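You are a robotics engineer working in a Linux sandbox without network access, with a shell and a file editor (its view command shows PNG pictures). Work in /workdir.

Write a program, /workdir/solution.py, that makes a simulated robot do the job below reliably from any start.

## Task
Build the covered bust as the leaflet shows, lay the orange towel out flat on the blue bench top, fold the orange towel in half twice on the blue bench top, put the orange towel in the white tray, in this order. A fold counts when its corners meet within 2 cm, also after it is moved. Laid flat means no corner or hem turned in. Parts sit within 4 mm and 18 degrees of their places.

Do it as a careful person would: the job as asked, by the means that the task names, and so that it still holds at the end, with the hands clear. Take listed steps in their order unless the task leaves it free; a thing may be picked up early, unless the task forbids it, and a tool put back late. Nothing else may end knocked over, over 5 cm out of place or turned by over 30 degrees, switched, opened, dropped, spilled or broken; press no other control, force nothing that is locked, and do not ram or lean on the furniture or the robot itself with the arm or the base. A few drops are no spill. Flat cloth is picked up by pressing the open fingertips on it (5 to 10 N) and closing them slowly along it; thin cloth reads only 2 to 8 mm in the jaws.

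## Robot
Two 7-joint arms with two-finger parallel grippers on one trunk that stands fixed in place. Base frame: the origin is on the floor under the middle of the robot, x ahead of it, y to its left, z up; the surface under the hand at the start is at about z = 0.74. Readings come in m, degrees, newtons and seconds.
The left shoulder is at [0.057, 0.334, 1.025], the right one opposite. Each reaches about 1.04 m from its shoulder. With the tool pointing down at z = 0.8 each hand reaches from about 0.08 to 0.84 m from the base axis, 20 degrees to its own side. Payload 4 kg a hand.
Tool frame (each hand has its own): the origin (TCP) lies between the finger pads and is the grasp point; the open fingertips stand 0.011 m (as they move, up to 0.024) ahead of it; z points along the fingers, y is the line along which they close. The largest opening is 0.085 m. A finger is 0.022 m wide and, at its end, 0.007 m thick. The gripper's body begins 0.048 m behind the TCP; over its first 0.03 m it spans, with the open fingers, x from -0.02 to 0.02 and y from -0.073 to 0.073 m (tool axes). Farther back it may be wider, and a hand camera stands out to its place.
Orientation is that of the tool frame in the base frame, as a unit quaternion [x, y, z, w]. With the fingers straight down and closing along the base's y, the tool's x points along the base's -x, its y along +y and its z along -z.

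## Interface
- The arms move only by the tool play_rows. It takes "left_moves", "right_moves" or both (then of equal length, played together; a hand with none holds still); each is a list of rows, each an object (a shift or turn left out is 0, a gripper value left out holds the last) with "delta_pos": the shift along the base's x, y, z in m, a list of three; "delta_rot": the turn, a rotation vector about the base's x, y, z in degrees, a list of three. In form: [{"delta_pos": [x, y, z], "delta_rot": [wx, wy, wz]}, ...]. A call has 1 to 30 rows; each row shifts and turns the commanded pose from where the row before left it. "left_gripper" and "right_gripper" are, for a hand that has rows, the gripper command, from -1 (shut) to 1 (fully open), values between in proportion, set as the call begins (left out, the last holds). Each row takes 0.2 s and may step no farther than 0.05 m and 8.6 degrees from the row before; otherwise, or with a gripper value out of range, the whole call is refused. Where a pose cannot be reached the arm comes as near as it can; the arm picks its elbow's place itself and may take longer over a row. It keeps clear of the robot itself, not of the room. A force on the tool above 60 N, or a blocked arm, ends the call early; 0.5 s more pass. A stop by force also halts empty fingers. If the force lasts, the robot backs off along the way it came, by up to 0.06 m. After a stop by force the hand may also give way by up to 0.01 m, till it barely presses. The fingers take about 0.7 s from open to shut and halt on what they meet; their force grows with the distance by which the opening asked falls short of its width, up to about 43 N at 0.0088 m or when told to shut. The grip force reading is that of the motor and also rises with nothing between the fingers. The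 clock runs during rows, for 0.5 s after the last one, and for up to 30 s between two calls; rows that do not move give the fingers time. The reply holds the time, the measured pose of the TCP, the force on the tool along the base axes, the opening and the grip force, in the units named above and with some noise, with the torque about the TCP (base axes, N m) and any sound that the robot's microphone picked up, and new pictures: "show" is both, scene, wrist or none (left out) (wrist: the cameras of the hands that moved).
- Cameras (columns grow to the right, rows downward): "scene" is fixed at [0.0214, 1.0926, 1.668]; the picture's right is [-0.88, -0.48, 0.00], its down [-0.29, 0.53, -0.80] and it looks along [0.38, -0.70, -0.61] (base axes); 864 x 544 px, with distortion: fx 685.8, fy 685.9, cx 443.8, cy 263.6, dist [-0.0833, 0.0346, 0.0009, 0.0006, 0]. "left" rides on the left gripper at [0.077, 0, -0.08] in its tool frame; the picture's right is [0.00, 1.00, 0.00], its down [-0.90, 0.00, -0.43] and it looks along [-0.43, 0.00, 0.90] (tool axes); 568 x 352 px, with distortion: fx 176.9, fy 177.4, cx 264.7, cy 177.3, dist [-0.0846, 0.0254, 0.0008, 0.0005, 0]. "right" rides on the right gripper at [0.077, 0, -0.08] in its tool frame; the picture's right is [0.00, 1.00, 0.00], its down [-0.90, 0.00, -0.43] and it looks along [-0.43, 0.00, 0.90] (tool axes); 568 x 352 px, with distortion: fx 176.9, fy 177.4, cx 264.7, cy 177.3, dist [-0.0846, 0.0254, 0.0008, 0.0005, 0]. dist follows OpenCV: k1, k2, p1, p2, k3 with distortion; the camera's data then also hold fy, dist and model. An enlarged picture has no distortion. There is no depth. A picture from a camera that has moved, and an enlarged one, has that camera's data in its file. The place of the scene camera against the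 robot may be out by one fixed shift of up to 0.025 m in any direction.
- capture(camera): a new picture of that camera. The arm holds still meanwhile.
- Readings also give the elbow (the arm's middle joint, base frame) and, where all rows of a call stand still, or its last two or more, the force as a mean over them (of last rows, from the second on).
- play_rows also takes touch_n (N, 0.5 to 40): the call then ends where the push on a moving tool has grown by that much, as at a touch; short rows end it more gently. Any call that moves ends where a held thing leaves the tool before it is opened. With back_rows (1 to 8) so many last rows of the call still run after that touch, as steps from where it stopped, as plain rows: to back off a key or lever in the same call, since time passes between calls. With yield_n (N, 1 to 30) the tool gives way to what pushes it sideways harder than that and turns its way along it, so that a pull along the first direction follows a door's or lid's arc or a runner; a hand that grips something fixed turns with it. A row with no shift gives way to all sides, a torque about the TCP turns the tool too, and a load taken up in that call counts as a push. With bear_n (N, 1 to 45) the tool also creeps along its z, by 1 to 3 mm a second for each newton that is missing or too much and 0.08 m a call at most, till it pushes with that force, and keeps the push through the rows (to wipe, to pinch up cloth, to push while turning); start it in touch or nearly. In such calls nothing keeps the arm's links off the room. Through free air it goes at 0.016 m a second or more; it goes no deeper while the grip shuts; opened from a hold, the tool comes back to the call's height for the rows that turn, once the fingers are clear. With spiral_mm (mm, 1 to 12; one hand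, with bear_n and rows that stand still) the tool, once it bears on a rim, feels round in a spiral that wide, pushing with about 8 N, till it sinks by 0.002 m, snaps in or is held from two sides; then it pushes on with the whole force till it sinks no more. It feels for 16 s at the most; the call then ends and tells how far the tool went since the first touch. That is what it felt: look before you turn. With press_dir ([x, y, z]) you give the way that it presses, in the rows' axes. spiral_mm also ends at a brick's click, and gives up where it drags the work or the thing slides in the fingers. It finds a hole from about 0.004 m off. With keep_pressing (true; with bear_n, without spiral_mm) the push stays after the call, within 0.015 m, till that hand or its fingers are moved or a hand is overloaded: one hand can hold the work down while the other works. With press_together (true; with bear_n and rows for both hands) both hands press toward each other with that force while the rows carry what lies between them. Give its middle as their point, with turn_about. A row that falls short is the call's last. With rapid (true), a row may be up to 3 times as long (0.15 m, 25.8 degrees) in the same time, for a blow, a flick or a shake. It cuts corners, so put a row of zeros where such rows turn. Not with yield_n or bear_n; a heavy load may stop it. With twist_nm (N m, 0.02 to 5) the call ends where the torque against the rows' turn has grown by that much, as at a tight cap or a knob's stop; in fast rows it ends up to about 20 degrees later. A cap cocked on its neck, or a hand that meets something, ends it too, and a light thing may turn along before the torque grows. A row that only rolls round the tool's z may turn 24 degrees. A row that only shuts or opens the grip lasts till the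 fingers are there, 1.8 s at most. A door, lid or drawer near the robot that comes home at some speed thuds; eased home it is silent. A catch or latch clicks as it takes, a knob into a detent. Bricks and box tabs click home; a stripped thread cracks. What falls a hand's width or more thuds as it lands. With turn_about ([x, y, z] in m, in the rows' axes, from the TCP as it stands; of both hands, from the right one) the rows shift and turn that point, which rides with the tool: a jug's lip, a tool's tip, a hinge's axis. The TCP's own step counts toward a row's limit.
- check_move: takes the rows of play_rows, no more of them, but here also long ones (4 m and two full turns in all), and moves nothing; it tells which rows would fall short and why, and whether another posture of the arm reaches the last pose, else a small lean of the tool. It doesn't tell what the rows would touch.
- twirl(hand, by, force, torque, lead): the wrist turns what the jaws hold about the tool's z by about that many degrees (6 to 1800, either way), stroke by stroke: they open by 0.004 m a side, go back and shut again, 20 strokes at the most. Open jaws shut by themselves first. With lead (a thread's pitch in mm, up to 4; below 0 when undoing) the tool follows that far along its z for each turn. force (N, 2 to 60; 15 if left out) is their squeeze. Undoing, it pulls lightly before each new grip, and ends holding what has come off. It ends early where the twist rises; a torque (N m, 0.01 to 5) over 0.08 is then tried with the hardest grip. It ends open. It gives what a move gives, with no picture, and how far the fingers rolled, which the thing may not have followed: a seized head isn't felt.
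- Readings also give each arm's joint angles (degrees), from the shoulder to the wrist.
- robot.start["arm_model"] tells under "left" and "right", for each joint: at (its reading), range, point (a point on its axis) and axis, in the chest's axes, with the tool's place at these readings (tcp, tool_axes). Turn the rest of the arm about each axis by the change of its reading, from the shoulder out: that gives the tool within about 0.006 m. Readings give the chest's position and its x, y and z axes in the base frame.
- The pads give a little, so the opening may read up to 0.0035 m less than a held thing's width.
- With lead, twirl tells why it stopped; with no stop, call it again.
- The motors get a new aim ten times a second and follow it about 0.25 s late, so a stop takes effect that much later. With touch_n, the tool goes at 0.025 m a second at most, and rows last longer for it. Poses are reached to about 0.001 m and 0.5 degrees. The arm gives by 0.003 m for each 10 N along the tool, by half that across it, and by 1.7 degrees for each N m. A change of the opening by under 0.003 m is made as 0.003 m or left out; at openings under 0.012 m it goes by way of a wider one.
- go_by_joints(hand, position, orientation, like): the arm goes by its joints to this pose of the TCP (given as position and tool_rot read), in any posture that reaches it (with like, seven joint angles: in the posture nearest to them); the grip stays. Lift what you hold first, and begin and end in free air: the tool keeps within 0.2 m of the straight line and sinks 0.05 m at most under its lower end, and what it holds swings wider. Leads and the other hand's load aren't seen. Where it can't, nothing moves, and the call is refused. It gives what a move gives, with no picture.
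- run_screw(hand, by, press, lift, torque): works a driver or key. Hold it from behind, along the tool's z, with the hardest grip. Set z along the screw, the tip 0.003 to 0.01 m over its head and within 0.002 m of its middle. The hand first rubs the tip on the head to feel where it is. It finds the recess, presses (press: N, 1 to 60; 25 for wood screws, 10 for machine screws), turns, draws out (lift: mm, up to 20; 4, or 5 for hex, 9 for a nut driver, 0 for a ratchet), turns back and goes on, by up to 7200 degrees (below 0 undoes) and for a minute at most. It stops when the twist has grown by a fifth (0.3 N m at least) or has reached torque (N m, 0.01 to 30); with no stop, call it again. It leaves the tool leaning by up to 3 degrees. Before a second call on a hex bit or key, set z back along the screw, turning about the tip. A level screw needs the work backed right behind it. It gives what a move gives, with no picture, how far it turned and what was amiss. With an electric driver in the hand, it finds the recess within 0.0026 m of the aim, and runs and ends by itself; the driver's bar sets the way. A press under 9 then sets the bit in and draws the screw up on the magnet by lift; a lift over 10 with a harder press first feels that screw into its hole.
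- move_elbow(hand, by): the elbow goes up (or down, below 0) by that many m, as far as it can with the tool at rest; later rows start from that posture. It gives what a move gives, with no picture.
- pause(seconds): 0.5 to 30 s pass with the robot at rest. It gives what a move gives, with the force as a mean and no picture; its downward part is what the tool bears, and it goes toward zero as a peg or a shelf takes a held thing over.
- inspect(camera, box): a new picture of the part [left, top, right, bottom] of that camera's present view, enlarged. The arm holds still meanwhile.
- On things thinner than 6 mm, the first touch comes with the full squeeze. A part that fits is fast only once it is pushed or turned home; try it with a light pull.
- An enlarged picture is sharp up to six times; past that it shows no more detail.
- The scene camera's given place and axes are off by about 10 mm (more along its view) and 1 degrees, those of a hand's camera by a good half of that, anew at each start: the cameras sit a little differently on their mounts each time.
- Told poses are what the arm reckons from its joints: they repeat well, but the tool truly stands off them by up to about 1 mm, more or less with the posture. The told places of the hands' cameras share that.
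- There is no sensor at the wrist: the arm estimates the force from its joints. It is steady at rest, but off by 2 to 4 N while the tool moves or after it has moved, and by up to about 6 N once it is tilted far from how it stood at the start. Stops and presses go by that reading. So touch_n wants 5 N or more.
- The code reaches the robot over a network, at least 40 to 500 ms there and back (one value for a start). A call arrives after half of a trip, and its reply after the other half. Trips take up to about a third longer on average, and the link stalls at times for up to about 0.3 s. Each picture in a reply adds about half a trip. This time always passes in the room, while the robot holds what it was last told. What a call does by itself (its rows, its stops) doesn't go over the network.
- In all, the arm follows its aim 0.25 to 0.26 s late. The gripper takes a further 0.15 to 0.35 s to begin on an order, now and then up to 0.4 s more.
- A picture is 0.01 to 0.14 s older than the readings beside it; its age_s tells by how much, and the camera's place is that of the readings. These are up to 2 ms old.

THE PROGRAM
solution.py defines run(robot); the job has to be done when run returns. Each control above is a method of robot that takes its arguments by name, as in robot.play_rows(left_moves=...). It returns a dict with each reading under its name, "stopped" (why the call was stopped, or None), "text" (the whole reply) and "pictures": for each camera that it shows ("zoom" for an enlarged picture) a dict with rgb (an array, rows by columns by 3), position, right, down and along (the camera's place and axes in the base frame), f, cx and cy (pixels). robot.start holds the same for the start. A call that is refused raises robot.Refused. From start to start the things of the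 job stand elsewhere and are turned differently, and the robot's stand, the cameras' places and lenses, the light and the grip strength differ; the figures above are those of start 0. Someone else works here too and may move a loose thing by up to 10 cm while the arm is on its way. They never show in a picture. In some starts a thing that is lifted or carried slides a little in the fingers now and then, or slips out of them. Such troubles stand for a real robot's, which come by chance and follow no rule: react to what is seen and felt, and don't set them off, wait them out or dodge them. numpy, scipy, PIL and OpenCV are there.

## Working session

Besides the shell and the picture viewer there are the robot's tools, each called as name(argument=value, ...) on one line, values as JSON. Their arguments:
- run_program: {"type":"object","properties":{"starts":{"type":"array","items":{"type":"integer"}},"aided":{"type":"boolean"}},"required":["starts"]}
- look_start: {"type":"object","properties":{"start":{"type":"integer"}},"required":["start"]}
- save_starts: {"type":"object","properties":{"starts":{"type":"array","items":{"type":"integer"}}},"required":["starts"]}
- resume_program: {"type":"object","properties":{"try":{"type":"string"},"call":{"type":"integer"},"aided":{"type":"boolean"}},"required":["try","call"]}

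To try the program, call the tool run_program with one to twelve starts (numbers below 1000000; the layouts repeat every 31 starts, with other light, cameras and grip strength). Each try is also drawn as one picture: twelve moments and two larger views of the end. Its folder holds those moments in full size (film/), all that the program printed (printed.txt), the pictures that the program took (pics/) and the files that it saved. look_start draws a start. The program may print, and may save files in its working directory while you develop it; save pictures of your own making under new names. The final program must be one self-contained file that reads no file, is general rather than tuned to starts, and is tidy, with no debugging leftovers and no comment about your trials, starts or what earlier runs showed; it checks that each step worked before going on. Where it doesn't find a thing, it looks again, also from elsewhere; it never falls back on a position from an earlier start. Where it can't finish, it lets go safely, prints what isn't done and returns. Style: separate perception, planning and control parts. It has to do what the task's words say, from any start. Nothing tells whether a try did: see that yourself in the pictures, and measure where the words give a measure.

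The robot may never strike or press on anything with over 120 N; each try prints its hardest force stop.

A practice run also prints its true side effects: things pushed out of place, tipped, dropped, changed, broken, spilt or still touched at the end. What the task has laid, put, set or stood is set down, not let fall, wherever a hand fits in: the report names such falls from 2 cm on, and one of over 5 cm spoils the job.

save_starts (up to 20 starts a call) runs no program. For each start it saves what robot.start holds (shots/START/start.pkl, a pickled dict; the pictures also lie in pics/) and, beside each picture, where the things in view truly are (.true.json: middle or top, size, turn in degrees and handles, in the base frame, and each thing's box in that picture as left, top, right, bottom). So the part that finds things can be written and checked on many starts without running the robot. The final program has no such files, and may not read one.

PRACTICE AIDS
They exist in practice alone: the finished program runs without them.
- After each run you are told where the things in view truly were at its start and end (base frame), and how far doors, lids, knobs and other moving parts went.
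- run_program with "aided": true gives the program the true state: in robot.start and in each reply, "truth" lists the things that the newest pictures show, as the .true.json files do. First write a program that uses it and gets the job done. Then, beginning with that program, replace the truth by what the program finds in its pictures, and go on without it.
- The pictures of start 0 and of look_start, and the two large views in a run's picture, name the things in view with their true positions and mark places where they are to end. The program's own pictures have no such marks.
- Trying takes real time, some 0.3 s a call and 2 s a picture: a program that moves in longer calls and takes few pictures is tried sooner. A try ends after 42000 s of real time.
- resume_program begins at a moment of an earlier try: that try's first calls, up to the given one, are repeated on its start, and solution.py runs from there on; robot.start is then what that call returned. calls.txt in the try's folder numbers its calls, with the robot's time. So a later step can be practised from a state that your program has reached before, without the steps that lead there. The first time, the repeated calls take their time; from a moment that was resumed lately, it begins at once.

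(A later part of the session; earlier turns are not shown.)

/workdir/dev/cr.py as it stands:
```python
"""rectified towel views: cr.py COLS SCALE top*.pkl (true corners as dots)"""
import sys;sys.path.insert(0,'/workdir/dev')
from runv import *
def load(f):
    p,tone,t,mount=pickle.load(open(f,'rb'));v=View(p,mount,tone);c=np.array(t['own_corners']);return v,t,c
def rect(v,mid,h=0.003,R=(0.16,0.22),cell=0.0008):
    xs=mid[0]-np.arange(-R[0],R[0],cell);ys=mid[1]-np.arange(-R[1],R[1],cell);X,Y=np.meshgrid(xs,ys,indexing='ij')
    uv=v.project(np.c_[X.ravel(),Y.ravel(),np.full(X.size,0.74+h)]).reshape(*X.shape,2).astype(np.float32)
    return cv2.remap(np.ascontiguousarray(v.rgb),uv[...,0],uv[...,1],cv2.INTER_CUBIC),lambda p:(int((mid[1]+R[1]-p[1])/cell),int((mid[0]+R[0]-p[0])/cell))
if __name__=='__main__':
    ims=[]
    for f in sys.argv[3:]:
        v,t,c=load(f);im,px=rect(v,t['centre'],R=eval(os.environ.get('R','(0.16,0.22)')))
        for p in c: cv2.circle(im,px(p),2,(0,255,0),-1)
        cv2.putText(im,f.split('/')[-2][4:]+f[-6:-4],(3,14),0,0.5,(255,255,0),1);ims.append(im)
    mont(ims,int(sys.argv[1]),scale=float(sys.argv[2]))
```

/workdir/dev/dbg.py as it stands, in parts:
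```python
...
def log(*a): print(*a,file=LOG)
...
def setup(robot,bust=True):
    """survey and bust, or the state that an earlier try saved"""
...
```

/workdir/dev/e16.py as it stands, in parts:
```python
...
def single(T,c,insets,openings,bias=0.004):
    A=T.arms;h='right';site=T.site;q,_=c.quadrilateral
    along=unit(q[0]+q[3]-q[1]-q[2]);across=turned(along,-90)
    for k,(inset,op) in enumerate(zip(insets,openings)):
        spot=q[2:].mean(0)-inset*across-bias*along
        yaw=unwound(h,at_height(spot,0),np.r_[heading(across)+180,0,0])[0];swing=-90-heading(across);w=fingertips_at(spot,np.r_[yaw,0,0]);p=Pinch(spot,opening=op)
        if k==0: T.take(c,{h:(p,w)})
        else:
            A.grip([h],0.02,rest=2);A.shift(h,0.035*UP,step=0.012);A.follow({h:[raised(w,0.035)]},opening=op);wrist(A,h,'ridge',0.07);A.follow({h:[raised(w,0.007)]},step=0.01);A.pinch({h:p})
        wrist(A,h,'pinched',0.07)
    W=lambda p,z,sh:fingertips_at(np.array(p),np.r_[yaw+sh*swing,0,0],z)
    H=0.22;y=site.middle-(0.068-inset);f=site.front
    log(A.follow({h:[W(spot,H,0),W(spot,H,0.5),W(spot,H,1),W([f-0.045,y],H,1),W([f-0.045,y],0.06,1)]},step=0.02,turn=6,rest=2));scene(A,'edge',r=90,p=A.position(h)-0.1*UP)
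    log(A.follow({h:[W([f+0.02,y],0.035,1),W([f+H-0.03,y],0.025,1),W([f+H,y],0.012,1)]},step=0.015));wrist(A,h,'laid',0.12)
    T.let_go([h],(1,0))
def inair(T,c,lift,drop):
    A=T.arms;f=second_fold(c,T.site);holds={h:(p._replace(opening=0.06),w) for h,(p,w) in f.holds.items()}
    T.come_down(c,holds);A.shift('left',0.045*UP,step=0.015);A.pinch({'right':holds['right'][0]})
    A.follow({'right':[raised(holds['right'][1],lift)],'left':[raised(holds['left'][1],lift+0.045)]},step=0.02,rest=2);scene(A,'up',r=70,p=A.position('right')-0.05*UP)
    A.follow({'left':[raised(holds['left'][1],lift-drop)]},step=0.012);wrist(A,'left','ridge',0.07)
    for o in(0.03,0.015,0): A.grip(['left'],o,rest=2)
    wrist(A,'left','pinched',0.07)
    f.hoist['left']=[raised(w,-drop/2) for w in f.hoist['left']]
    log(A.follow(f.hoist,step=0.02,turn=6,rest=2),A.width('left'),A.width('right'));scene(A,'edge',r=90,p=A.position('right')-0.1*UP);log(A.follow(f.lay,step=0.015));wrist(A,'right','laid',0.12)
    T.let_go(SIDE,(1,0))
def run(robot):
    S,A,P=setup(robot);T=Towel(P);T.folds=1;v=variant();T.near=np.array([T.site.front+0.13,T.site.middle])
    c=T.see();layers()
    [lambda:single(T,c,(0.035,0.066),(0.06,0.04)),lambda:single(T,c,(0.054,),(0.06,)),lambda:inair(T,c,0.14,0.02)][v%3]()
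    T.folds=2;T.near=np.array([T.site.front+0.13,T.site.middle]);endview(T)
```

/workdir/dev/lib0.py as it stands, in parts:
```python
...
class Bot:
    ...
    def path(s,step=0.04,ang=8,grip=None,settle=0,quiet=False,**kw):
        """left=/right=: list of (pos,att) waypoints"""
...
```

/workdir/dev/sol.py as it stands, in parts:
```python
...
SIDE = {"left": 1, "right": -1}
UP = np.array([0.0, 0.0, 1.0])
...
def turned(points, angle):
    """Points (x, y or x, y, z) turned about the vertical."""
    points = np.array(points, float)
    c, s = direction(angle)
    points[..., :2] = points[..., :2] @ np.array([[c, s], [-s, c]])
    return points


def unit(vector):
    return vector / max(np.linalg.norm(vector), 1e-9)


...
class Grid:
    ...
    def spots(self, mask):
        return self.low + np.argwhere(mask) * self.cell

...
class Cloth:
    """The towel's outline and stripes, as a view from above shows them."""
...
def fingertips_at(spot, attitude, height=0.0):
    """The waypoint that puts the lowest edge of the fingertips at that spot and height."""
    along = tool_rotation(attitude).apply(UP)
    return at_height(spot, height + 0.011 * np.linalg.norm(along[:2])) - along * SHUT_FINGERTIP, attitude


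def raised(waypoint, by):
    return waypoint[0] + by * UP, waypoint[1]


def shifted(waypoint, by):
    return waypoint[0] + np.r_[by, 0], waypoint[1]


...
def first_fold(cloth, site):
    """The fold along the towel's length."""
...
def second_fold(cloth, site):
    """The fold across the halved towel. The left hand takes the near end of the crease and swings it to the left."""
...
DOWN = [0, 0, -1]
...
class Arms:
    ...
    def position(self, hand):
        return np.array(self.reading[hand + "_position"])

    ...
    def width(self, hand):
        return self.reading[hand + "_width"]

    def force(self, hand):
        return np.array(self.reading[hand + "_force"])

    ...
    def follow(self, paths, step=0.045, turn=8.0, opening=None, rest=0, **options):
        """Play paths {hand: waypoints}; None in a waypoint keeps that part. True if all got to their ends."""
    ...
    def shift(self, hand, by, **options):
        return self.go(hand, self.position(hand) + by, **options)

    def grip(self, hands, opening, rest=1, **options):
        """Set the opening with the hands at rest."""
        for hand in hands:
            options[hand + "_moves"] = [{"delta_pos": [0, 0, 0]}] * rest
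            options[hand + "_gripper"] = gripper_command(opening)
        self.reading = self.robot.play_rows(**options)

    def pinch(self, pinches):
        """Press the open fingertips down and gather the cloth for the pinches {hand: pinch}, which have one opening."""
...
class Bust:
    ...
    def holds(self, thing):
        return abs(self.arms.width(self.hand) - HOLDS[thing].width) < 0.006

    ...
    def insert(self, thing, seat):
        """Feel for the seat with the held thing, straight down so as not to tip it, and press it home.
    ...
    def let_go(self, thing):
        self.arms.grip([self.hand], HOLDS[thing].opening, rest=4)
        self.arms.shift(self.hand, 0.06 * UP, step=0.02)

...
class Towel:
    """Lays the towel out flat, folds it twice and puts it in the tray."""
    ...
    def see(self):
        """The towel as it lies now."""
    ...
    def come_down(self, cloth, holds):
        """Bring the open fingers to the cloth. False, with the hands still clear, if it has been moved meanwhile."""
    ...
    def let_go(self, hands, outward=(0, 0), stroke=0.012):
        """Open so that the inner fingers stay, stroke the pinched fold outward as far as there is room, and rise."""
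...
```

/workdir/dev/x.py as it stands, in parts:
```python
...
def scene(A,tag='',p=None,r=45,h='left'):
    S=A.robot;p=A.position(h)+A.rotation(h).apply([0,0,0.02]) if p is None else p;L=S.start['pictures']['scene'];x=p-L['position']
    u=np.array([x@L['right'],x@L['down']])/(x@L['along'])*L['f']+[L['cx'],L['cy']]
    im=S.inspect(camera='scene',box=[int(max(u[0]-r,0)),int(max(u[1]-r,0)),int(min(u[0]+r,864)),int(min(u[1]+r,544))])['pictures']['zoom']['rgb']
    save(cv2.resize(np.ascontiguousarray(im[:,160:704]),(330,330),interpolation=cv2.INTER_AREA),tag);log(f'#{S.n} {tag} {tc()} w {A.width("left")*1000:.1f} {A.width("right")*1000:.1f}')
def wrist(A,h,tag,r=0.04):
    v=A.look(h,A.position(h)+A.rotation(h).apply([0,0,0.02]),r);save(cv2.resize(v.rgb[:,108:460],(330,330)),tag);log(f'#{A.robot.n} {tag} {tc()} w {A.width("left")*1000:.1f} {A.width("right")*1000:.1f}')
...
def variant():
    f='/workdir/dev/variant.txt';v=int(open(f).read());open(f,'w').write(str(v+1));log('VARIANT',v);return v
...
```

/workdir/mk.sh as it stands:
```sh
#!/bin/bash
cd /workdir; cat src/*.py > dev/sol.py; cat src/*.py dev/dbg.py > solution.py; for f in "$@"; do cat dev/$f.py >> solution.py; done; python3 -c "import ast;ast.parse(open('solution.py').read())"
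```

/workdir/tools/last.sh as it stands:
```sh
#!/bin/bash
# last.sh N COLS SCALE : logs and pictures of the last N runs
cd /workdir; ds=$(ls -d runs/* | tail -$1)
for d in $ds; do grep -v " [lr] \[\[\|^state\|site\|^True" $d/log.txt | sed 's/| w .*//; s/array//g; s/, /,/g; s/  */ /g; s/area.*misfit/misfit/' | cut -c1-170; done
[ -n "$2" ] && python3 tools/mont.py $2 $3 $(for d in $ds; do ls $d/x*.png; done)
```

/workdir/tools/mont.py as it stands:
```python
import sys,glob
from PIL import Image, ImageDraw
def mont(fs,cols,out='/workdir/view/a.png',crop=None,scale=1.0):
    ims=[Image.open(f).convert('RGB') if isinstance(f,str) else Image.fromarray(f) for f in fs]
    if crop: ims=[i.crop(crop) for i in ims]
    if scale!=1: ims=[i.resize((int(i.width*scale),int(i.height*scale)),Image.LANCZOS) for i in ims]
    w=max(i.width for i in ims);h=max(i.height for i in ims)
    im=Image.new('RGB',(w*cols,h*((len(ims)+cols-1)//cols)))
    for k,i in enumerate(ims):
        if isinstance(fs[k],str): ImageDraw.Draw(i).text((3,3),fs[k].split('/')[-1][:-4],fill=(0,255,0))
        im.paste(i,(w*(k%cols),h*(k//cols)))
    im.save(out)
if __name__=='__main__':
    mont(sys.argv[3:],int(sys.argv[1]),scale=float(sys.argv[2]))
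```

resume_program(try="057_start17", call=300, aided=true)

```text
start 17: the program ran to its end; ended at 594 s after 26 calls; force stops 0; side effects: none; picture: runs/080_start17/film.png
truly, at the start (base frame, m): walnut plinth middle [0.442, 0.34, 0.761], turned 124.0 degrees; grey bust neck middle [0.585, 0.153, 0.772], turned 114.0 degrees; grey bust head middle [0.374, 0.125, 0.773], turned 159.0 degrees; clear dust cover middle [0.581, 0.453, 0.825], turned 15.0 degrees; orange towel middle [0.523, -0.063, 0.761], its own corners [[0.492, -0.03, 0.741], [0.595, 0.031, 0.756], [0.571, -0.064, 0.764], [0.447, -0.184, 0.741]], 28% lying open; blue bench top top [0.67, 0.0, 0.74], turned -90.0 degrees; white tray top [0.51, -0.37, 0.744], turned -90.0 degrees; bust stand middle [0.615, 0.29, 0.757], turned -90.0 degrees; white tray middle [0.51, -0.37, 0.755], turned -90.0 degrees; leaflet middle [0.794, -0.105, 0.873], turned -90.0 degrees
truly, at the end (base frame, m): walnut plinth middle [0.616, 0.268, 0.781], turned 89.0 degrees; grey bust neck middle [0.616, 0.273, 0.814], turned -92.0 degrees; grey bust head middle [0.616, 0.299, 0.863], turned -90.0 degrees; clear dust cover middle [0.617, 0.289, 0.839], turned 13.0 degrees; orange towel middle [0.461, -0.032, 0.744], its own corners [[0.376, 0.033, 0.743], [0.366, 0.019, 0.743], [0.364, 0.022, 0.747], [0.365, 0.025, 0.749]], 26% lying open; blue bench top top [0.67, 0.0, 0.74], turned -90.0 degrees; white tray top [0.51, -0.37, 0.744], turned -90.0 degrees; bust stand middle [0.615, 0.29, 0.757], turned -90.0 degrees
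```

resume_program(try="057_start17", call=300, aided=true)

```text
start 17: the program ran to its end; ended at 610 s after 33 calls; force stops 0; side effects: none; picture: runs/081_start17/film.png
truly, at the start (base frame, m): walnut plinth middle [0.442, 0.34, 0.761], turned 124.0 degrees; grey bust neck middle [0.585, 0.153, 0.772], turned 114.0 degrees; grey bust head middle [0.374, 0.125, 0.773], turned 159.0 degrees; clear dust cover middle [0.581, 0.453, 0.825], turned 15.0 degrees; orange towel middle [0.523, -0.063, 0.761], its own corners [[0.492, -0.03, 0.741], [0.595, 0.031, 0.756], [0.571, -0.064, 0.764], [0.447, -0.184, 0.741]], 28% lying open; blue bench top top [0.67, 0.0, 0.74], turned -90.0 degrees; white tray top [0.51, -0.37, 0.744], turned -90.0 degrees; bust stand middle [0.615, 0.29, 0.757], turned -90.0 degrees; white tray middle [0.51, -0.37, 0.755], turned -90.0 degrees; leaflet middle [0.794, -0.105, 0.873], turned -90.0 degrees
truly, at the end (base frame, m): walnut plinth middle [0.616, 0.268, 0.781], turned 89.0 degrees; grey bust neck middle [0.616, 0.273, 0.814], turned -92.0 degrees; grey bust head middle [0.616, 0.299, 0.863], turned -90.0 degrees; clear dust cover middle [0.617, 0.289, 0.839], turned 13.0 degrees; orange towel middle [0.45, -0.053, 0.745], its own corners [[0.36, 0.017, 0.743], [0.339, -0.042, 0.742], [0.336, -0.04, 0.745], [0.345, -0.024, 0.747]], 29% lying open; blue bench top top [0.67, 0.0, 0.74], turned -90.0 degrees; white tray top [0.51, -0.37, 0.744], turned -90.0 degrees; bust stand middle [0.615, 0.29, 0.757], turned -90.0 degrees
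```

```bash
cd /workdir && tools/last.sh 3 6 0.75
```

```text
VARIANT 0
#6 t555 VIEW1 [[369,160,2],[370,153,1],[376,-222,5],[368,-215,7]] open 0.52 top 13 PAIRS 11 misfit 4 sides [136.4 377.4 134.8 373.3]
HALVED [[-3,5,-1,-2],[-184,-191,184,191],[7,5,1,2]]
#15 t574 pinched [('right',([-179.9, 0. , 0. ]),6.0)] 
#16 pinched [[378,147,2],[379,140,1],[392,-207,5],[384,-200,7]] open 0.45 top 27 w 85.2 6.0
#20 ridge [[378,147,2],[379,139,1],[393,-210,5],[386,-204,7]] open 0.47 top 25 w 85.2 39.6
#27 pinched [[379,127,2],[380,122,1],[396,-198,5],[390,-190,7]] open 0.42 top 30 w 85.2 3.6
#30 edge [[270,9,-108],[274,-8,-113],[265,17,-122],[261,30,-102]] open 0.06 top 81 w 85.2 3.6
#32 laid [[378,22,1],[372,6,3],[361,24,6],[379,36,6]] open 0.25 top 37 w 85.2 3.6
#36 t616 VIEW2 [[385,21,1],[379,6,3],[368,24,6],[386,36,6]] open 0.28 top 22 SPREAD 31 misfit 10 sides [201.5 151.1 180.4 135.1]
PACKET [[6,-12,0,6],[14,2,-16,-1],[6,6,3,1]]
VARIANT 1
#6 t555 VIEW1 [[369,160,2],[370,153,1],[376,-222,5],[368,-215,7]] open 0.52 top 13 PAIRS 11 misfit 4 sides [134.9 377.5 135.4 373.3]
HALVED [[-3,5,-1,-2],[-184,-191,184,191],[7,5,1,2]]
#15 t570 pinched [('right',([-179.7, 0. , 0. ]),4.1)] 
#16 pinched [[374,143,2],[375,136,1],[379,-207,5],[372,-201,7]] open 0.47 top 28 w 85.2 4.1
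#19 edge [[280,20,-121],[270,1,-128],[262,-1,-129],[269,9,-124]] open 0.06 top 71 w 85.2 4.1
#21 laid [[373,33,3],[363,19,3],[361,21,7],[362,25,9]] open 0.25 top 27 w 85.2 4.1
#25 t593 VIEW2 [[376,33,3],[366,19,3],[364,22,7],[365,25,9]] open 0.26 top 21 SPREAD 17 misfit 6 sides [188.2 142.9 185.7 134.2]
PACKET [[-3,-4,-2,8],[0,-3,-6,8],[9,7,3,3]]
VARIANT 2
#6 t555 VIEW1 [[369,160,2],[370,153,1],[376,-222,5],[368,-215,7]] open 0.52 top 13 PAIRS 11 misfit 4 sides [134.9 377.5 135.4 373.3]
HALVED [[-3,5,-1,-2],[-184,-191,184,191],[7,5,1,2]]
#17 up [[396,52,2],[398,45,1],[404,-117,5],[397,-110,7]] open 0.22 top 151 w 60.4 4.8
#19 ridge [[396,52,2],[398,45,1],[404,-117,5],[397,-110,7]] open 0.22 top 151 w 60.4 4.8
#23 pinched [[396,52,2],[398,45,1],[404,-117,5],[397,-110,7]] open 0.22 top 151 w 0.0 4.8
#26 edge [[303,-16,-129],[285,-48,-145],[272,-51,-146],[267,-35,-135]] open 0.09 top 75 w 0.0 4.4
#28 laid [[358,17,3],[336,-41,2],[333,-39,5],[343,-23,7]] open 0.28 top 29 w 0.0 4.8
#32 t610 VIEW2 [[360,17,3],[339,-42,2],[336,-40,5],[345,-24,7]] open 0.29 top 25 SPREAD 63 misfit 41 sides [206.2 177.4 182.1 127.8]
PACKET [[0,-9,-6,15],[-2,-18,-20,39],[7,5,2,3]]
```

View /workdir/view/a.png

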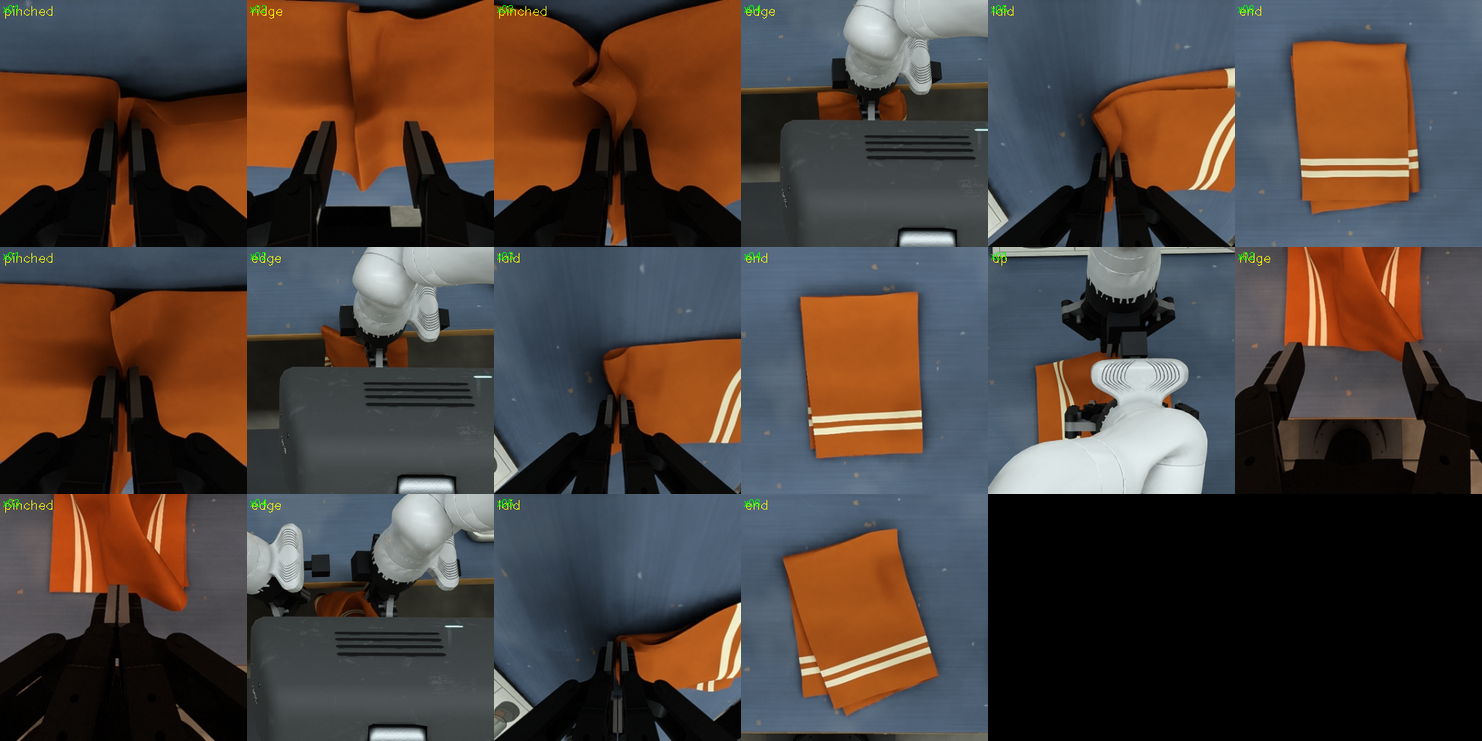

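```bash
cd /workdir && cat dev/runv.py | head -30; cat > dev/sk2.py <<'E'
import sys,re,glob;sys.path.insert(0,'/workdir/dev')
from cr import *
np.set_printoptions(linewidth=200,precision=0,suppress=True)
def stripes(c):
    q,_=c.quadrilateral;al=unit(q[0]+q[3]-q[1]-q[2]);ac=turned(al,-90);mid=q.mean(0)
    P=(c.grid.spots(c.stripes)-mid)@np.c_[ac,al];out=[]
    for sg in(-1,1):
        p=P[(sg*P[:,1]>0.1)&(np.abs(P[:,0])<0.12)];k=np.polyfit(p[:,0],p[:,1],2);out.append((k[1]*274,k[2]*1000,k[0]*0.137**2*1000))
    return np.array(out)
R=[]
for f in sorted(glob.glob('/workdir/runs/057_*/log.txt')):
    c=None;act=None;d=os.path.dirname(f)
    for l in open(f):
        if 'FOLD 1' in l:
            act='F1';o=np.argsort(c[:,0]);n=o[:2][np.argsort(c[o[:2],1])];fa=o[2:][np.argsort(c[o[2:],1])];ids=[n[0],fa[0],fa[1],n[1]];v0=vn
        elif m:=re.search(r'#(\d+).*VIEW(\d+) (\[\[.*?\]\])',l):
            c=np.array(eval(m[3]),float);vn=int(m[2])
            if act:
                L=c[ids];v,t,_=load(f'{d}/top{v0:02d}.pkl');cl=Cloth(v,np.array(t['centre'][:2]));s=stripes(cl)
                al=np.array([(L[0]-L[1])[1],(L[3]-L[2])[1]]);R.append([-s[:,0].mean(),al.mean()])
                print(d[-7:],v0,'skew',-s[:,0],'pos',s[:,1],'bow',s[:,2],'-> along',al,'depth',np.array([(L[0]-L[1])[0],(L[3]-L[2])[0]]))
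            act=None
R=np.array(R);print(np.corrcoef(R.T)[0,1],np.polyfit(*R.T,1)*100)
E
python3 dev/sk2.py
```

```text
import sys,json,glob,os,pickle;sys.path[:0]=['/workdir/dev','/workdir/tools']
import sol
sol.debug=lambda *a,**k:None
from sol import *
from mont import mont
from PIL import Image
def pic(f):
    j=json.load(open(f[:-4]+'.json'));j['rgb']=np.array(Image.open(f).convert('RGB'))
    for k in('position','right','down','along'): j[k]=np.array(j[k])
    return j
class Run:
    def __init__(s,d):
        s.d=d='/workdir/runs/'+d;s.files=sorted(glob.glob(d+'/pics/*_zoom.png'))
        c=d+'/cal.pkl'
        if not os.path.exists(c):
            P=[pic(f) for f in s.files[:48]];S={h:[P[8*i+4*k:8*i+4*k+4] for i in range(6)] for k,h in enumerate(SIDE)}
            pickle.dump(({h:fit_mount(S[h]) for h in SIDE},{h:find_bench_tone(sum(S[h],[])) for h in SIDE}),open(c,'wb'))
        s.mount,s.tone=pickle.load(open(c,'rb'))
    def view(s,n,h='left'): return View(pic(f'{s.d}/pics/{n:03d}_zoom.png'),s.mount[h],s.tone[h])
    def survey(s): return [View(pic(f),s.mount[h],s.tone[h]) for i,f in enumerate(s.files[:48]) for h in [list(SIDE)[i//4%2]]]
_start0 9 skew [0. 3.] pos [-146.  146.] bow [1. 1.] -> along [7. 3.] depth [-2. -2.]
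_start0 25 skew [7. 4.] pos [-147.  147.] bow [1. 1.] -> along [8. 4.] depth [-8. -5.]
start11 8 skew [5. 4.] pos [-147.  147.] bow [2. 1.] -> along [ 0. -5.] depth [-8.  2.]
start11 18 skew [-1.  1.] pos [-145.  145.] bow [-1.  1.] -> along [6. 0.] depth [-4.  3.]
start13 9 skew [3. 2.] pos [-144.  145.] bow [-1.  1.] -> along [-5. -5.] depth [25. -2.]
start13 13 skew [ 1. -2.] pos [-145.  145.] bow [-1.  1.] -> along [-16. -15.] depth [35. -5.]
start13 21 skew [4. 0.] pos [-144.  145.] bow [-1.  0.] -> along [9. 0.] depth [13. -1.]
start14 9 skew [ 4. -0.] pos [-145.  146.] bow [-1.  1.] -> along [ 1. -2.] depth [-2. -5.]
start15 4 skew [-0. -1.] pos [-146.  147.] bow [-2.  1.] -> along [5. 3.] depth [-2. -2.]
start16 14 skew [-1. -1.] pos [-145.  146.] bow [-1.  3.] -> along [4. 2.] depth [ -3. -33.]
start16 16 skew [-1. -5.] pos [-145.  146.] bow [0. 1.] -> along [-4. -7.] depth [-6. -3.]
start16 33 skew [0. 6.] pos [-144.  145.] bow [-0.  0.] -> along [11.  4.] depth [0. 2.]
start17 11 skew [3. 4.] pos [-146.  146.] bow [-1.  0.] -> along [7. 7.] depth [-8. -1.]
start17 18 skew [-1.  1.] pos [-146.  147.] bow [-2.  1.] -> along [-9. -7.] depth [-14.  -5.]
start17 20 skew [5. 4.] pos [-145.  146.] bow [-2. -1.] -> along [ 8. 10.] depth [-6.  0.]
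start17 27 skew [-2.  0.] pos [-147.  147.] bow [3. 3.] -> along [ 0. -1.] depth [-7. -1.]
start17 45 skew [-6. -1.] pos [-147.  147.] bow [-1.  0.] -> along [-12. -11.] depth [ 4. -9.]
_start7 3 skew [-4. -1.] pos [-146.  145.] bow [-0.  2.] -> along [-5. -8.] depth [-2. -4.]
_start7 52 skew [-2. -1.] pos [-147.  147.] bow [-0. -1.] -> along [-19.  -2.] depth [-9. -2.]
_start8 25 skew [-7. -3.] pos [-146.  146.] bow [ 1. -1.] -> along [-13. -13.] depth [22. -3.]
_start8 33 skew [7. 3.] pos [-146.  146.] bow [-1.  2.] -> along [10.  1.] depth [-2. -3.]
_start8 39 skew [ 1. -3.] pos [-145.  146.] bow [-0.  0.] -> along [ 7. -1.] depth [ 2. 24.]
_start8 49 skew [-2. -3.] pos [-146.  147.] bow [-1. -0.] -> along [ 8. -2.] depth [ 3. -2.]
0.6378932485711342 [ 155. -157.]
```

```bash
cd /workdir && python3 - <<'E'
s=open('dev/e16.py').read()
s=s.replace("W=lambda p,z,sh:fingertips_at(np.array(p),np.r_[yaw+sh*swing,0,0],z)","th=np.degrees(np.arctan((0.068-inset)/0.094))\n    W=lambda p,z,sh,k=0:fingertips_at(np.array(p),np.r_[yaw+sh*swing+k*th,(1-k)*th*turned(across,sh*swing)],z)")
s=s.replace("y=site.middle-(0.068-inset);","y=site.middle;")
s=s.replace("[W([f+0.02,y],0.035,1),W([f+H-0.03,y],0.025,1),W([f+H,y],0.012,1)]","[W([f+0.02,y],0.035,1,0.7),W([f+0.05,y],0.03,1,1),W([f+H-0.03,y],0.025,1,1),W([f+H,y],0.012,1,1)]")
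a=s.index('def inair');b=s.index('def run')
s=s[:a]+'''def inair(T,c,lift,h):
    A=T.arms;f=second_fold(c,T.site);holds={h:(p._replace(opening=0.06),w) for h,(p,w) in f.holds.items()}
    T.come_down(c,holds);A.shift('left',0.045*UP,step=0.015);A.pinch({'right':holds['right'][0]})
    A.follow({'right':[raised(holds['right'][1],lift)]},step=0.008,rest=2)
    wrist(A,'left','ridge',0.07);A.follow({'left':[raised(holds['left'][1],h)]},step=0.012)
    for o in(0.04,0.025,0.012,0): A.grip(['left'],o,rest=2)
    wrist(A,'left','pinched',0.07)
    log(A.follow(f.hoist,step=0.02,turn=6,rest=2),A.width('left'),A.width('right'));scene(A,'edge',r=90,p=A.position('right')-0.1*UP);log(A.follow(f.lay,step=0.015));wrist(A,'right','laid',0.12)
    T.let_go(SIDE,(1,0))
'''+s[b:]
s=s.replace("[lambda:single(T,c,(0.035,0.066),(0.06,0.04)),lambda:single(T,c,(0.054,),(0.06,)),lambda:inair(T,c,0.14,0.02)]","[lambda:single(T,c,(0.044,),(0.055,)),lambda:single(T,c,(0.054,),(0.06,)),lambda:inair(T,c,0.022,0.008)]")
open('dev/e16.py','w').write(s)
E
echo 0 > dev/variant.txt; ./mk.sh x e16
```

```text
(no output)
```

resume_program(try="057_start17", call=300, aided=true)

```text
start 17: the program ran to its end; ended at 595 s after 26 calls; force stops 0; side effects: none; picture: runs/082_start17/film.png
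truly, at the start (base frame, m): walnut plinth middle [0.442, 0.34, 0.761], turned 124.0 degrees; grey bust neck middle [0.585, 0.153, 0.772], turned 114.0 degrees; grey bust head middle [0.374, 0.125, 0.773], turned 159.0 degrees; clear dust cover middle [0.581, 0.453, 0.825], turned 15.0 degrees; orange towel middle [0.523, -0.063, 0.761], its own corners [[0.492, -0.03, 0.741], [0.595, 0.031, 0.756], [0.571, -0.064, 0.764], [0.447, -0.184, 0.741]], 28% lying open; blue bench top top [0.67, 0.0, 0.74], turned -90.0 degrees; white tray top [0.51, -0.37, 0.744], turned -90.0 degrees; bust stand middle [0.615, 0.29, 0.757], turned -90.0 degrees; white tray middle [0.51, -0.37, 0.755], turned -90.0 degrees; leaflet middle [0.794, -0.105, 0.873], turned -90.0 degrees
truly, at the end (base frame, m): walnut plinth middle [0.616, 0.268, 0.781], turned 89.0 degrees; grey bust neck middle [0.616, 0.273, 0.814], turned -92.0 degrees; grey bust head middle [0.616, 0.299, 0.863], turned -90.0 degrees; clear dust cover middle [0.617, 0.289, 0.839], turned 13.0 degrees; orange towel middle [0.461, -0.026, 0.744], its own corners [[0.361, 0.026, 0.742], [0.359, 0.011, 0.743], [0.354, 0.003, 0.749], [0.358, 0.007, 0.75]], 28% lying open; blue bench top top [0.67, 0.0, 0.74], turned -90.0 degrees; white tray top [0.51, -0.37, 0.744], turned -90.0 degrees; bust stand middle [0.615, 0.29, 0.757], turned -90.0 degrees
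```

resume_program(try="057_start17", call=300, aided=true)

```text
start 17: the program ran to its end; ended at 598 s after 26 calls; force stops 0; side effects: none; picture: runs/083_start17/film.png
truly, at the start (base frame, m): walnut plinth middle [0.442, 0.34, 0.761], turned 124.0 degrees; grey bust neck middle [0.585, 0.153, 0.772], turned 114.0 degrees; grey bust head middle [0.374, 0.125, 0.773], turned 159.0 degrees; clear dust cover middle [0.581, 0.453, 0.825], turned 15.0 degrees; orange towel middle [0.523, -0.063, 0.761], its own corners [[0.492, -0.03, 0.741], [0.595, 0.031, 0.756], [0.571, -0.064, 0.764], [0.447, -0.184, 0.741]], 28% lying open; blue bench top top [0.67, 0.0, 0.74], turned -90.0 degrees; white tray top [0.51, -0.37, 0.744], turned -90.0 degrees; bust stand middle [0.615, 0.29, 0.757], turned -90.0 degrees; white tray middle [0.51, -0.37, 0.755], turned -90.0 degrees; leaflet middle [0.794, -0.105, 0.873], turned -90.0 degrees
truly, at the end (base frame, m): walnut plinth middle [0.616, 0.268, 0.781], turned 89.0 degrees; grey bust neck middle [0.616, 0.273, 0.814], turned -92.0 degrees; grey bust head middle [0.616, 0.299, 0.863], turned -90.0 degrees; clear dust cover middle [0.617, 0.289, 0.839], turned 13.0 degrees; orange towel middle [0.458, -0.027, 0.744], its own corners [[0.365, 0.029, 0.742], [0.358, 0.015, 0.743], [0.355, 0.015, 0.747], [0.359, 0.02, 0.749]], 27% lying open; blue bench top top [0.67, 0.0, 0.74], turned -90.0 degrees; white tray top [0.51, -0.37, 0.744], turned -90.0 degrees; bust stand middle [0.615, 0.29, 0.757], turned -90.0 degrees
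```

resume_program(try="057_start17", call=300, aided=true)

```text
start 17: the program ran to its end; ended at 625 s after 33 calls; force stops 0; side effects: none; picture: runs/084_start17/film.png
truly, at the start (base frame, m): walnut plinth middle [0.442, 0.34, 0.761], turned 124.0 degrees; grey bust neck middle [0.585, 0.153, 0.772], turned 114.0 degrees; grey bust head middle [0.374, 0.125, 0.773], turned 159.0 degrees; clear dust cover middle [0.581, 0.453, 0.825], turned 15.0 degrees; orange towel middle [0.523, -0.063, 0.761], its own corners [[0.492, -0.03, 0.741], [0.595, 0.031, 0.756], [0.571, -0.064, 0.764], [0.447, -0.184, 0.741]], 28% lying open; blue bench top top [0.67, 0.0, 0.74], turned -90.0 degrees; white tray top [0.51, -0.37, 0.744], turned -90.0 degrees; bust stand middle [0.615, 0.29, 0.757], turned -90.0 degrees; white tray middle [0.51, -0.37, 0.755], turned -90.0 degrees; leaflet middle [0.794, -0.105, 0.873], turned -90.0 degrees
truly, at the end (base frame, m): walnut plinth middle [0.616, 0.268, 0.781], turned 89.0 degrees; grey bust neck middle [0.616, 0.273, 0.814], turned -92.0 degrees; grey bust head middle [0.616, 0.299, 0.863], turned -90.0 degrees; clear dust cover middle [0.617, 0.289, 0.839], turned 13.0 degrees; orange towel middle [0.464, -0.025, 0.744], its own corners [[0.384, 0.046, 0.741], [0.374, 0.033, 0.744], [0.372, 0.039, 0.747], [0.377, 0.042, 0.75]], 26% lying open; blue bench top top [0.67, 0.0, 0.74], turned -90.0 degrees; white tray top [0.51, -0.37, 0.744], turned -90.0 degrees; bust stand middle [0.615, 0.29, 0.757], turned -90.0 degrees
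```

```bash
cd /workdir && tools/last.sh 3 5 0.75 | grep -v "VIEW1\|HALVED"
```

```text
VARIANT 0
#15 t571 pinched [('right',([-179.7, 0. , 0. ]),4.1)] 
#16 pinched [[376,145,2],[377,138,1],[381,-207,5],[374,-201,7]] open 0.47 top 27 w 85.2 4.1
#19 edge [[273,16,-128],[272,-3,-131],[264,-5,-134],[264,7,-128]] open 0.07 top 81 w 85.2 4.1
#21 laid [[358,26,2],[356,10,3],[350,3,8],[354,7,10]] open 0.26 top 28 w 85.2 4.1
#25 t594 VIEW2 [[361,26,2],[359,11,3],[354,3,9],[358,7,10]] open 0.28 top 19 SPREAD 25 misfit 13 sides [190.9 153.8 185.3 134. ]
PACKET [[0,-4,1,3],[-5,-9,-1,14],[10,9,3,2]]
VARIANT 1
#15 t573 pinched [('right',([-179.9, 0. , 0. ]),5.3)] 
#16 pinched [[374,144,2],[375,137,1],[379,-207,5],[372,-200,7]] open 0.47 top 29 w 85.2 5.3
#19 edge [[266,17,-126],[270,0,-133],[262,-2,-136],[261,11,-127]] open 0.06 top 76 w 85.2 4.8
#21 laid [[363,29,3],[357,15,3],[353,15,6],[357,21,9]] open 0.25 top 27 w 85.2 5.3
#25 t597 VIEW2 [[365,29,2],[358,15,3],[355,15,7],[359,20,9]] open 0.27 top 23 SPREAD 18 misfit 7 sides [190.1 142.6 186.3 135. ]
PACKET [[0,-4,-1,6],[0,-5,-5,9],[9,7,3,2]]
VARIANT 2
#17 ridge [[388,149,2],[388,142,1],[388,-216,5],[381,-210,7]] open 0.48 top 33 w 60.4 4.8
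#23 pinched [[379,138,2],[382,134,1],[380,-208,5],[374,-202,7]] open 0.46 top 33 w 4.1 4.8
#26 edge [[274,21,-114],[272,18,-120],[264,24,-121],[264,29,-113]] open 0.06 top 77 w 4.1 4.8
#28 laid [[378,44,1],[368,30,4],[366,37,7],[370,40,9]] open 0.25 top 29 w 4.1 4.8
#32 t624 VIEW2 [[384,46,1],[374,33,4],[372,39,7],[377,42,10]] open 0.26 top 24 SPREAD 17 misfit 3 sides [187.7 138. 187.4 136. ]
PACKET [[0,-5,-3,7],[2,-1,-7,6],[10,7,4,1]]
```

View /workdir/view/a.png

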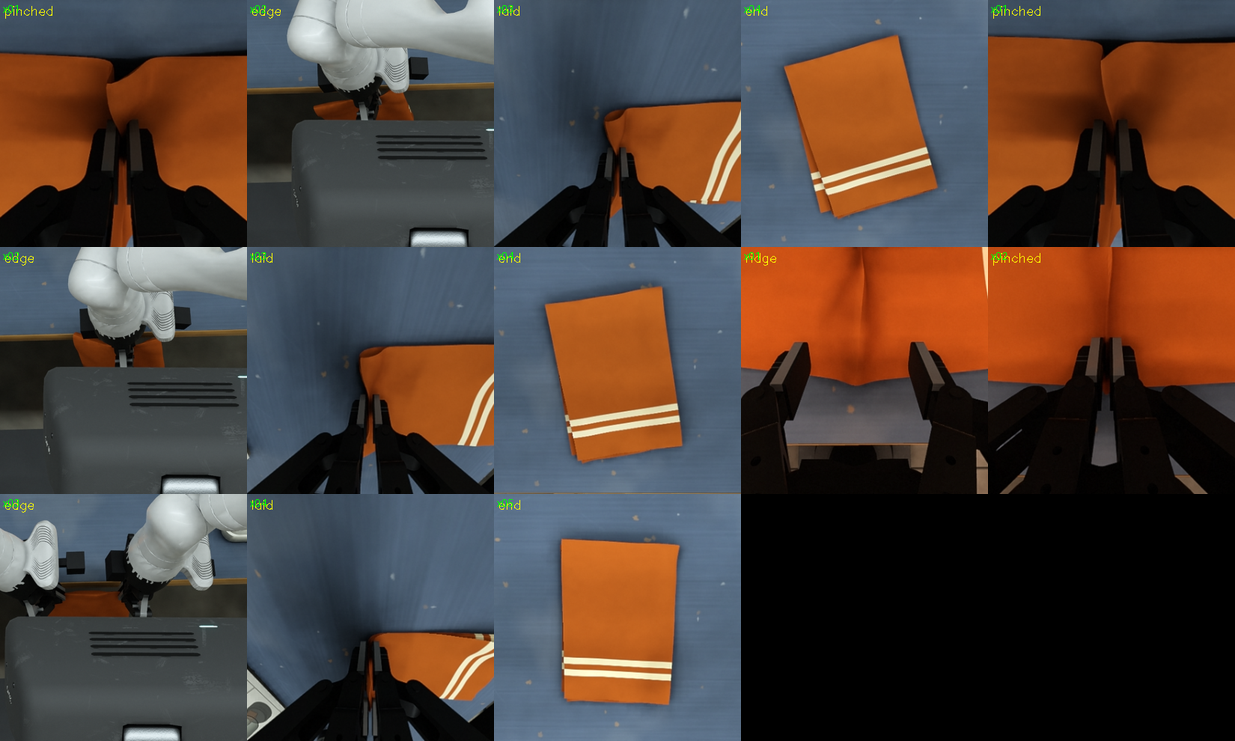

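```bash
cd /workdir
cat > dev/e17.py <<'E'
def run(robot):
    S,A,P=setup(robot);T=Towel(P);v=variant();T.near=np.array([T.site.front+0.18,T.site.middle])
    c=T.see();f=first_fold(c,T.site);op=[0.05,0.04,0.036][v%3]
    holds={h:(p._replace(opening=op,spot=p.spot+[0.002*(v>0),0]),shifted(w,[0.002*(v>0),0])) for h,(p,w) in f.holds.items()}
    log({h:1000*p.spot for h,(p,w) in holds.items()})
    T.come_down(c,holds);A.grip(SIDE,op,rest=5,bear_n=7,press_dir=DOWN);wrist(A,'right','down',0.05);log(1000*A.position('right'),A.force('right'))
    for k in range(1,5):
        A.grip(SIDE,op*(1-k/4),rest=2,bear_n=7,press_dir=DOWN)
        if k%2==0: wrist(A,'right',f'k{k}',0.05)
    A.follow(f.hoist,step=0.02,turn=6,rest=2);wrist(A,'right','edge',0.05);A.follow(f.lay,step=0.015);wrist(A,'right','laid',0.06)
    T.let_go(SIDE,(1,0));wrist(A,'right','free',0.1);T.folds=1;T.near=np.array([T.site.front+0.13,T.site.middle]);T.see()
E
echo 0 > dev/variant.txt; ./mk.sh x e17; grep -n "VIEW9\|FOLD 1" runs/057_start13/log.txt | head -3 | cut -c1-100
```

```text
89:#255 t416 VIEW9 [[390, 214, 1], [661, 217, 13], [672, -157, 8], [397, -162, 1]] open 0.99 top 13 
90:#255 t416 FOLD 1 | w 85.1 F [0.8, -1.1, 0.0] j7 -44
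105:#327 t578 FOLD 1 | w 85.1 F [0.0, -0.2, 0.4] j7 -46
```

resume_program(try="057_start13", call=255, aided=true)

```text
start 13: the program ran to its end; ended at 457 s after 26 calls; force stops 0; side effects: none; picture: runs/085_start13/film.png
truly, at the start (base frame, m): walnut plinth middle [0.518, 0.163, 0.761], turned 136.0 degrees; grey bust neck middle [0.668, 0.194, 0.772], turned -179.0 degrees; grey bust head middle [0.434, 0.306, 0.773], turned -57.0 degrees; clear dust cover middle [0.555, 0.578, 0.825], turned -49.0 degrees; orange towel middle [0.649, 0.035, 0.761], its own corners [[0.603, 0.076, 0.741], [0.726, 0.101, 0.754], [0.687, 0.04, 0.766], [0.551, -0.068, 0.741]], 28% lying open; blue bench top top [0.72, 0.05, 0.74], turned -90.0 degrees; white tray top [0.56, -0.32, 0.744], turned -90.0 degrees; bust stand middle [0.665, 0.34, 0.757], turned -90.0 degrees; white tray middle [0.56, -0.32, 0.755], turned -90.0 degrees
truly, at the end (base frame, m): walnut plinth middle [0.665, 0.318, 0.781], turned 179.0 degrees; grey bust neck middle [0.665, 0.324, 0.814], turned -92.0 degrees; grey bust head middle [0.665, 0.35, 0.863], turned -92.0 degrees; clear dust cover middle [0.664, 0.338, 0.839], turned -50.0 degrees; orange towel middle [0.482, 0.016, 0.743], its own corners [[0.42, 0.206, 0.743], [0.421, 0.203, 0.741], [0.419, -0.175, 0.741], [0.431, -0.171, 0.743]], 50% lying open; blue bench top top [0.72, 0.05, 0.74], turned -90.0 degrees; white tray top [0.56, -0.32, 0.744], turned -90.0 degrees; white tray middle [0.56, -0.32, 0.755], turned -90.0 degrees
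```

resume_program(try="057_start13", call=255, aided=true)

```text
start 13: the program ran to its end; ended at 455 s after 26 calls; force stops 0; side effects: none; picture: runs/086_start13/film.png
truly, at the start (base frame, m): walnut plinth middle [0.518, 0.163, 0.761], turned 136.0 degrees; grey bust neck middle [0.668, 0.194, 0.772], turned -179.0 degrees; grey bust head middle [0.434, 0.306, 0.773], turned -57.0 degrees; clear dust cover middle [0.555, 0.578, 0.825], turned -49.0 degrees; orange towel middle [0.649, 0.035, 0.761], its own corners [[0.603, 0.076, 0.741], [0.726, 0.101, 0.754], [0.687, 0.04, 0.766], [0.551, -0.068, 0.741]], 28% lying open; blue bench top top [0.72, 0.05, 0.74], turned -90.0 degrees; white tray top [0.56, -0.32, 0.744], turned -90.0 degrees; bust stand middle [0.665, 0.34, 0.757], turned -90.0 degrees; white tray middle [0.56, -0.32, 0.755], turned -90.0 degrees
truly, at the end (base frame, m): walnut plinth middle [0.665, 0.318, 0.781], turned 179.0 degrees; grey bust neck middle [0.665, 0.324, 0.814], turned -92.0 degrees; grey bust head middle [0.665, 0.35, 0.863], turned -92.0 degrees; clear dust cover middle [0.664, 0.338, 0.839], turned -50.0 degrees; orange towel middle [0.489, 0.017, 0.744], its own corners [[0.433, 0.209, 0.742], [0.43, 0.204, 0.741], [0.433, -0.175, 0.741], [0.425, -0.169, 0.742]], 49% lying open; blue bench top top [0.72, 0.05, 0.74], turned -90.0 degrees; white tray top [0.56, -0.32, 0.744], turned -90.0 degrees; white tray middle [0.56, -0.32, 0.755], turned -90.0 degrees
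```

```bash
cd /workdir && tools/last.sh 2 6 0.75
```

```text
VARIANT 0
#6 t419 VIEW1 [[390,214,1],[661,217,13],[672,-157,8],[397,-162,1]] open 0.99 top 13 misfit 5 sides [270.5 369.1 273.4 370.3]
{'left': ([518.7,198.2]),'right': ([ 526.5,-137.4])}
#11 down [[390,214,1],[661,217,13],[672,-157,8],[397,-162,1]] open 0.99 top 13 w 50.9 49.9
[ 527. -137.6 762.6] [-2.7 -1.3 6.5]
#14 k2 [[402,215,1],[650,218,12],[661,-161,4],[412,-163,1]] open 0.93 top 17 w 24.3 24.3
#17 k4 [[403,211,1],[640,214,12],[647,-164,5],[425,-166,1]] open 0.86 top 17 w 2.9 2.6
#19 edge [[324,204,-75],[338,200,-71],[333,-177,-63],[324,-169,-57]] open 0.15 top 62 w 2.9 2.6
#21 laid [[417,206,3],[417,203,1],[418,-175,1],[430,-171,3]] open 0.48 top 28 w 2.9 2.6
#24 free [[420,206,3],[421,203,1],[419,-175,1],[431,-171,3]] open 0.5 top 29 w 23.7 24.3
#26 t456 VIEW2 [[420,206,3],[421,203,1],[419,-175,1],[431,-171,3]] open 0.5 top 29 PAIRS 13 misfit 8 sides [140.3 376.3 125.5 368.8]
VARIANT 1
#6 t419 VIEW1 [[390,214,1],[661,217,13],[672,-157,8],[397,-162,1]] open 0.99 top 13 misfit 5 sides [271.2 369.2 273.5 370.7]
{'left': ([520.6,198.2]),'right': ([ 528.3,-137.6])}
#11 down [[390,214,1],[661,217,13],[672,-157,8],[397,-162,1]] open 0.99 top 13 w 40.3 40.3
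[ 528.9 -136.6 764.1] [-2.6 -1. 7.3]
#14 k2 [[401,216,1],[651,218,12],[662,-161,5],[408,-163,1]] open 0.93 top 12 w 18.2 18.9
#17 k4 [[408,216,1],[641,217,12],[652,-162,4],[416,-163,1]] open 0.89 top 16 w 2.9 2.6
#19 edge [[335,212,-67],[347,206,-64],[338,-169,-74],[331,-164,-79]] open 0.14 top 58 w 2.6 2.6
#21 laid [[433,215,3],[430,210,1],[420,-169,1],[412,-164,2]] open 0.49 top 20 w 2.6 2.6
#24 free [[433,209,2],[430,204,1],[433,-175,1],[425,-169,2]] open 0.49 top 25 w 24.3 24.3
#26 t455 VIEW2 [[433,209,2],[430,204,1],[433,-175,1],[425,-169,2]] open 0.49 top 25 PAIRS 10 misfit 14 sides [126. 379.2 138.8 369.8]
```

View /workdir/view/a.png

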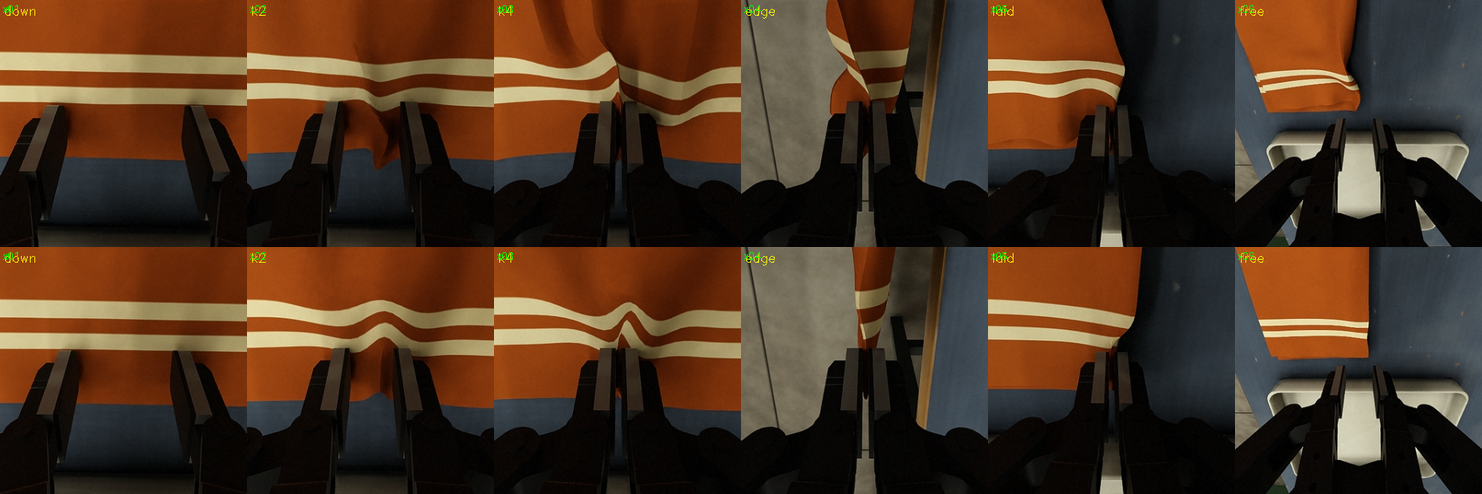

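```bash
cd /workdir && R="(0.1,0.22)" python3 dev/cr.py 2 1.2 runs/085_start13/top02.pkl runs/086_start13/top02.pkl
```

```text
(no output)
```

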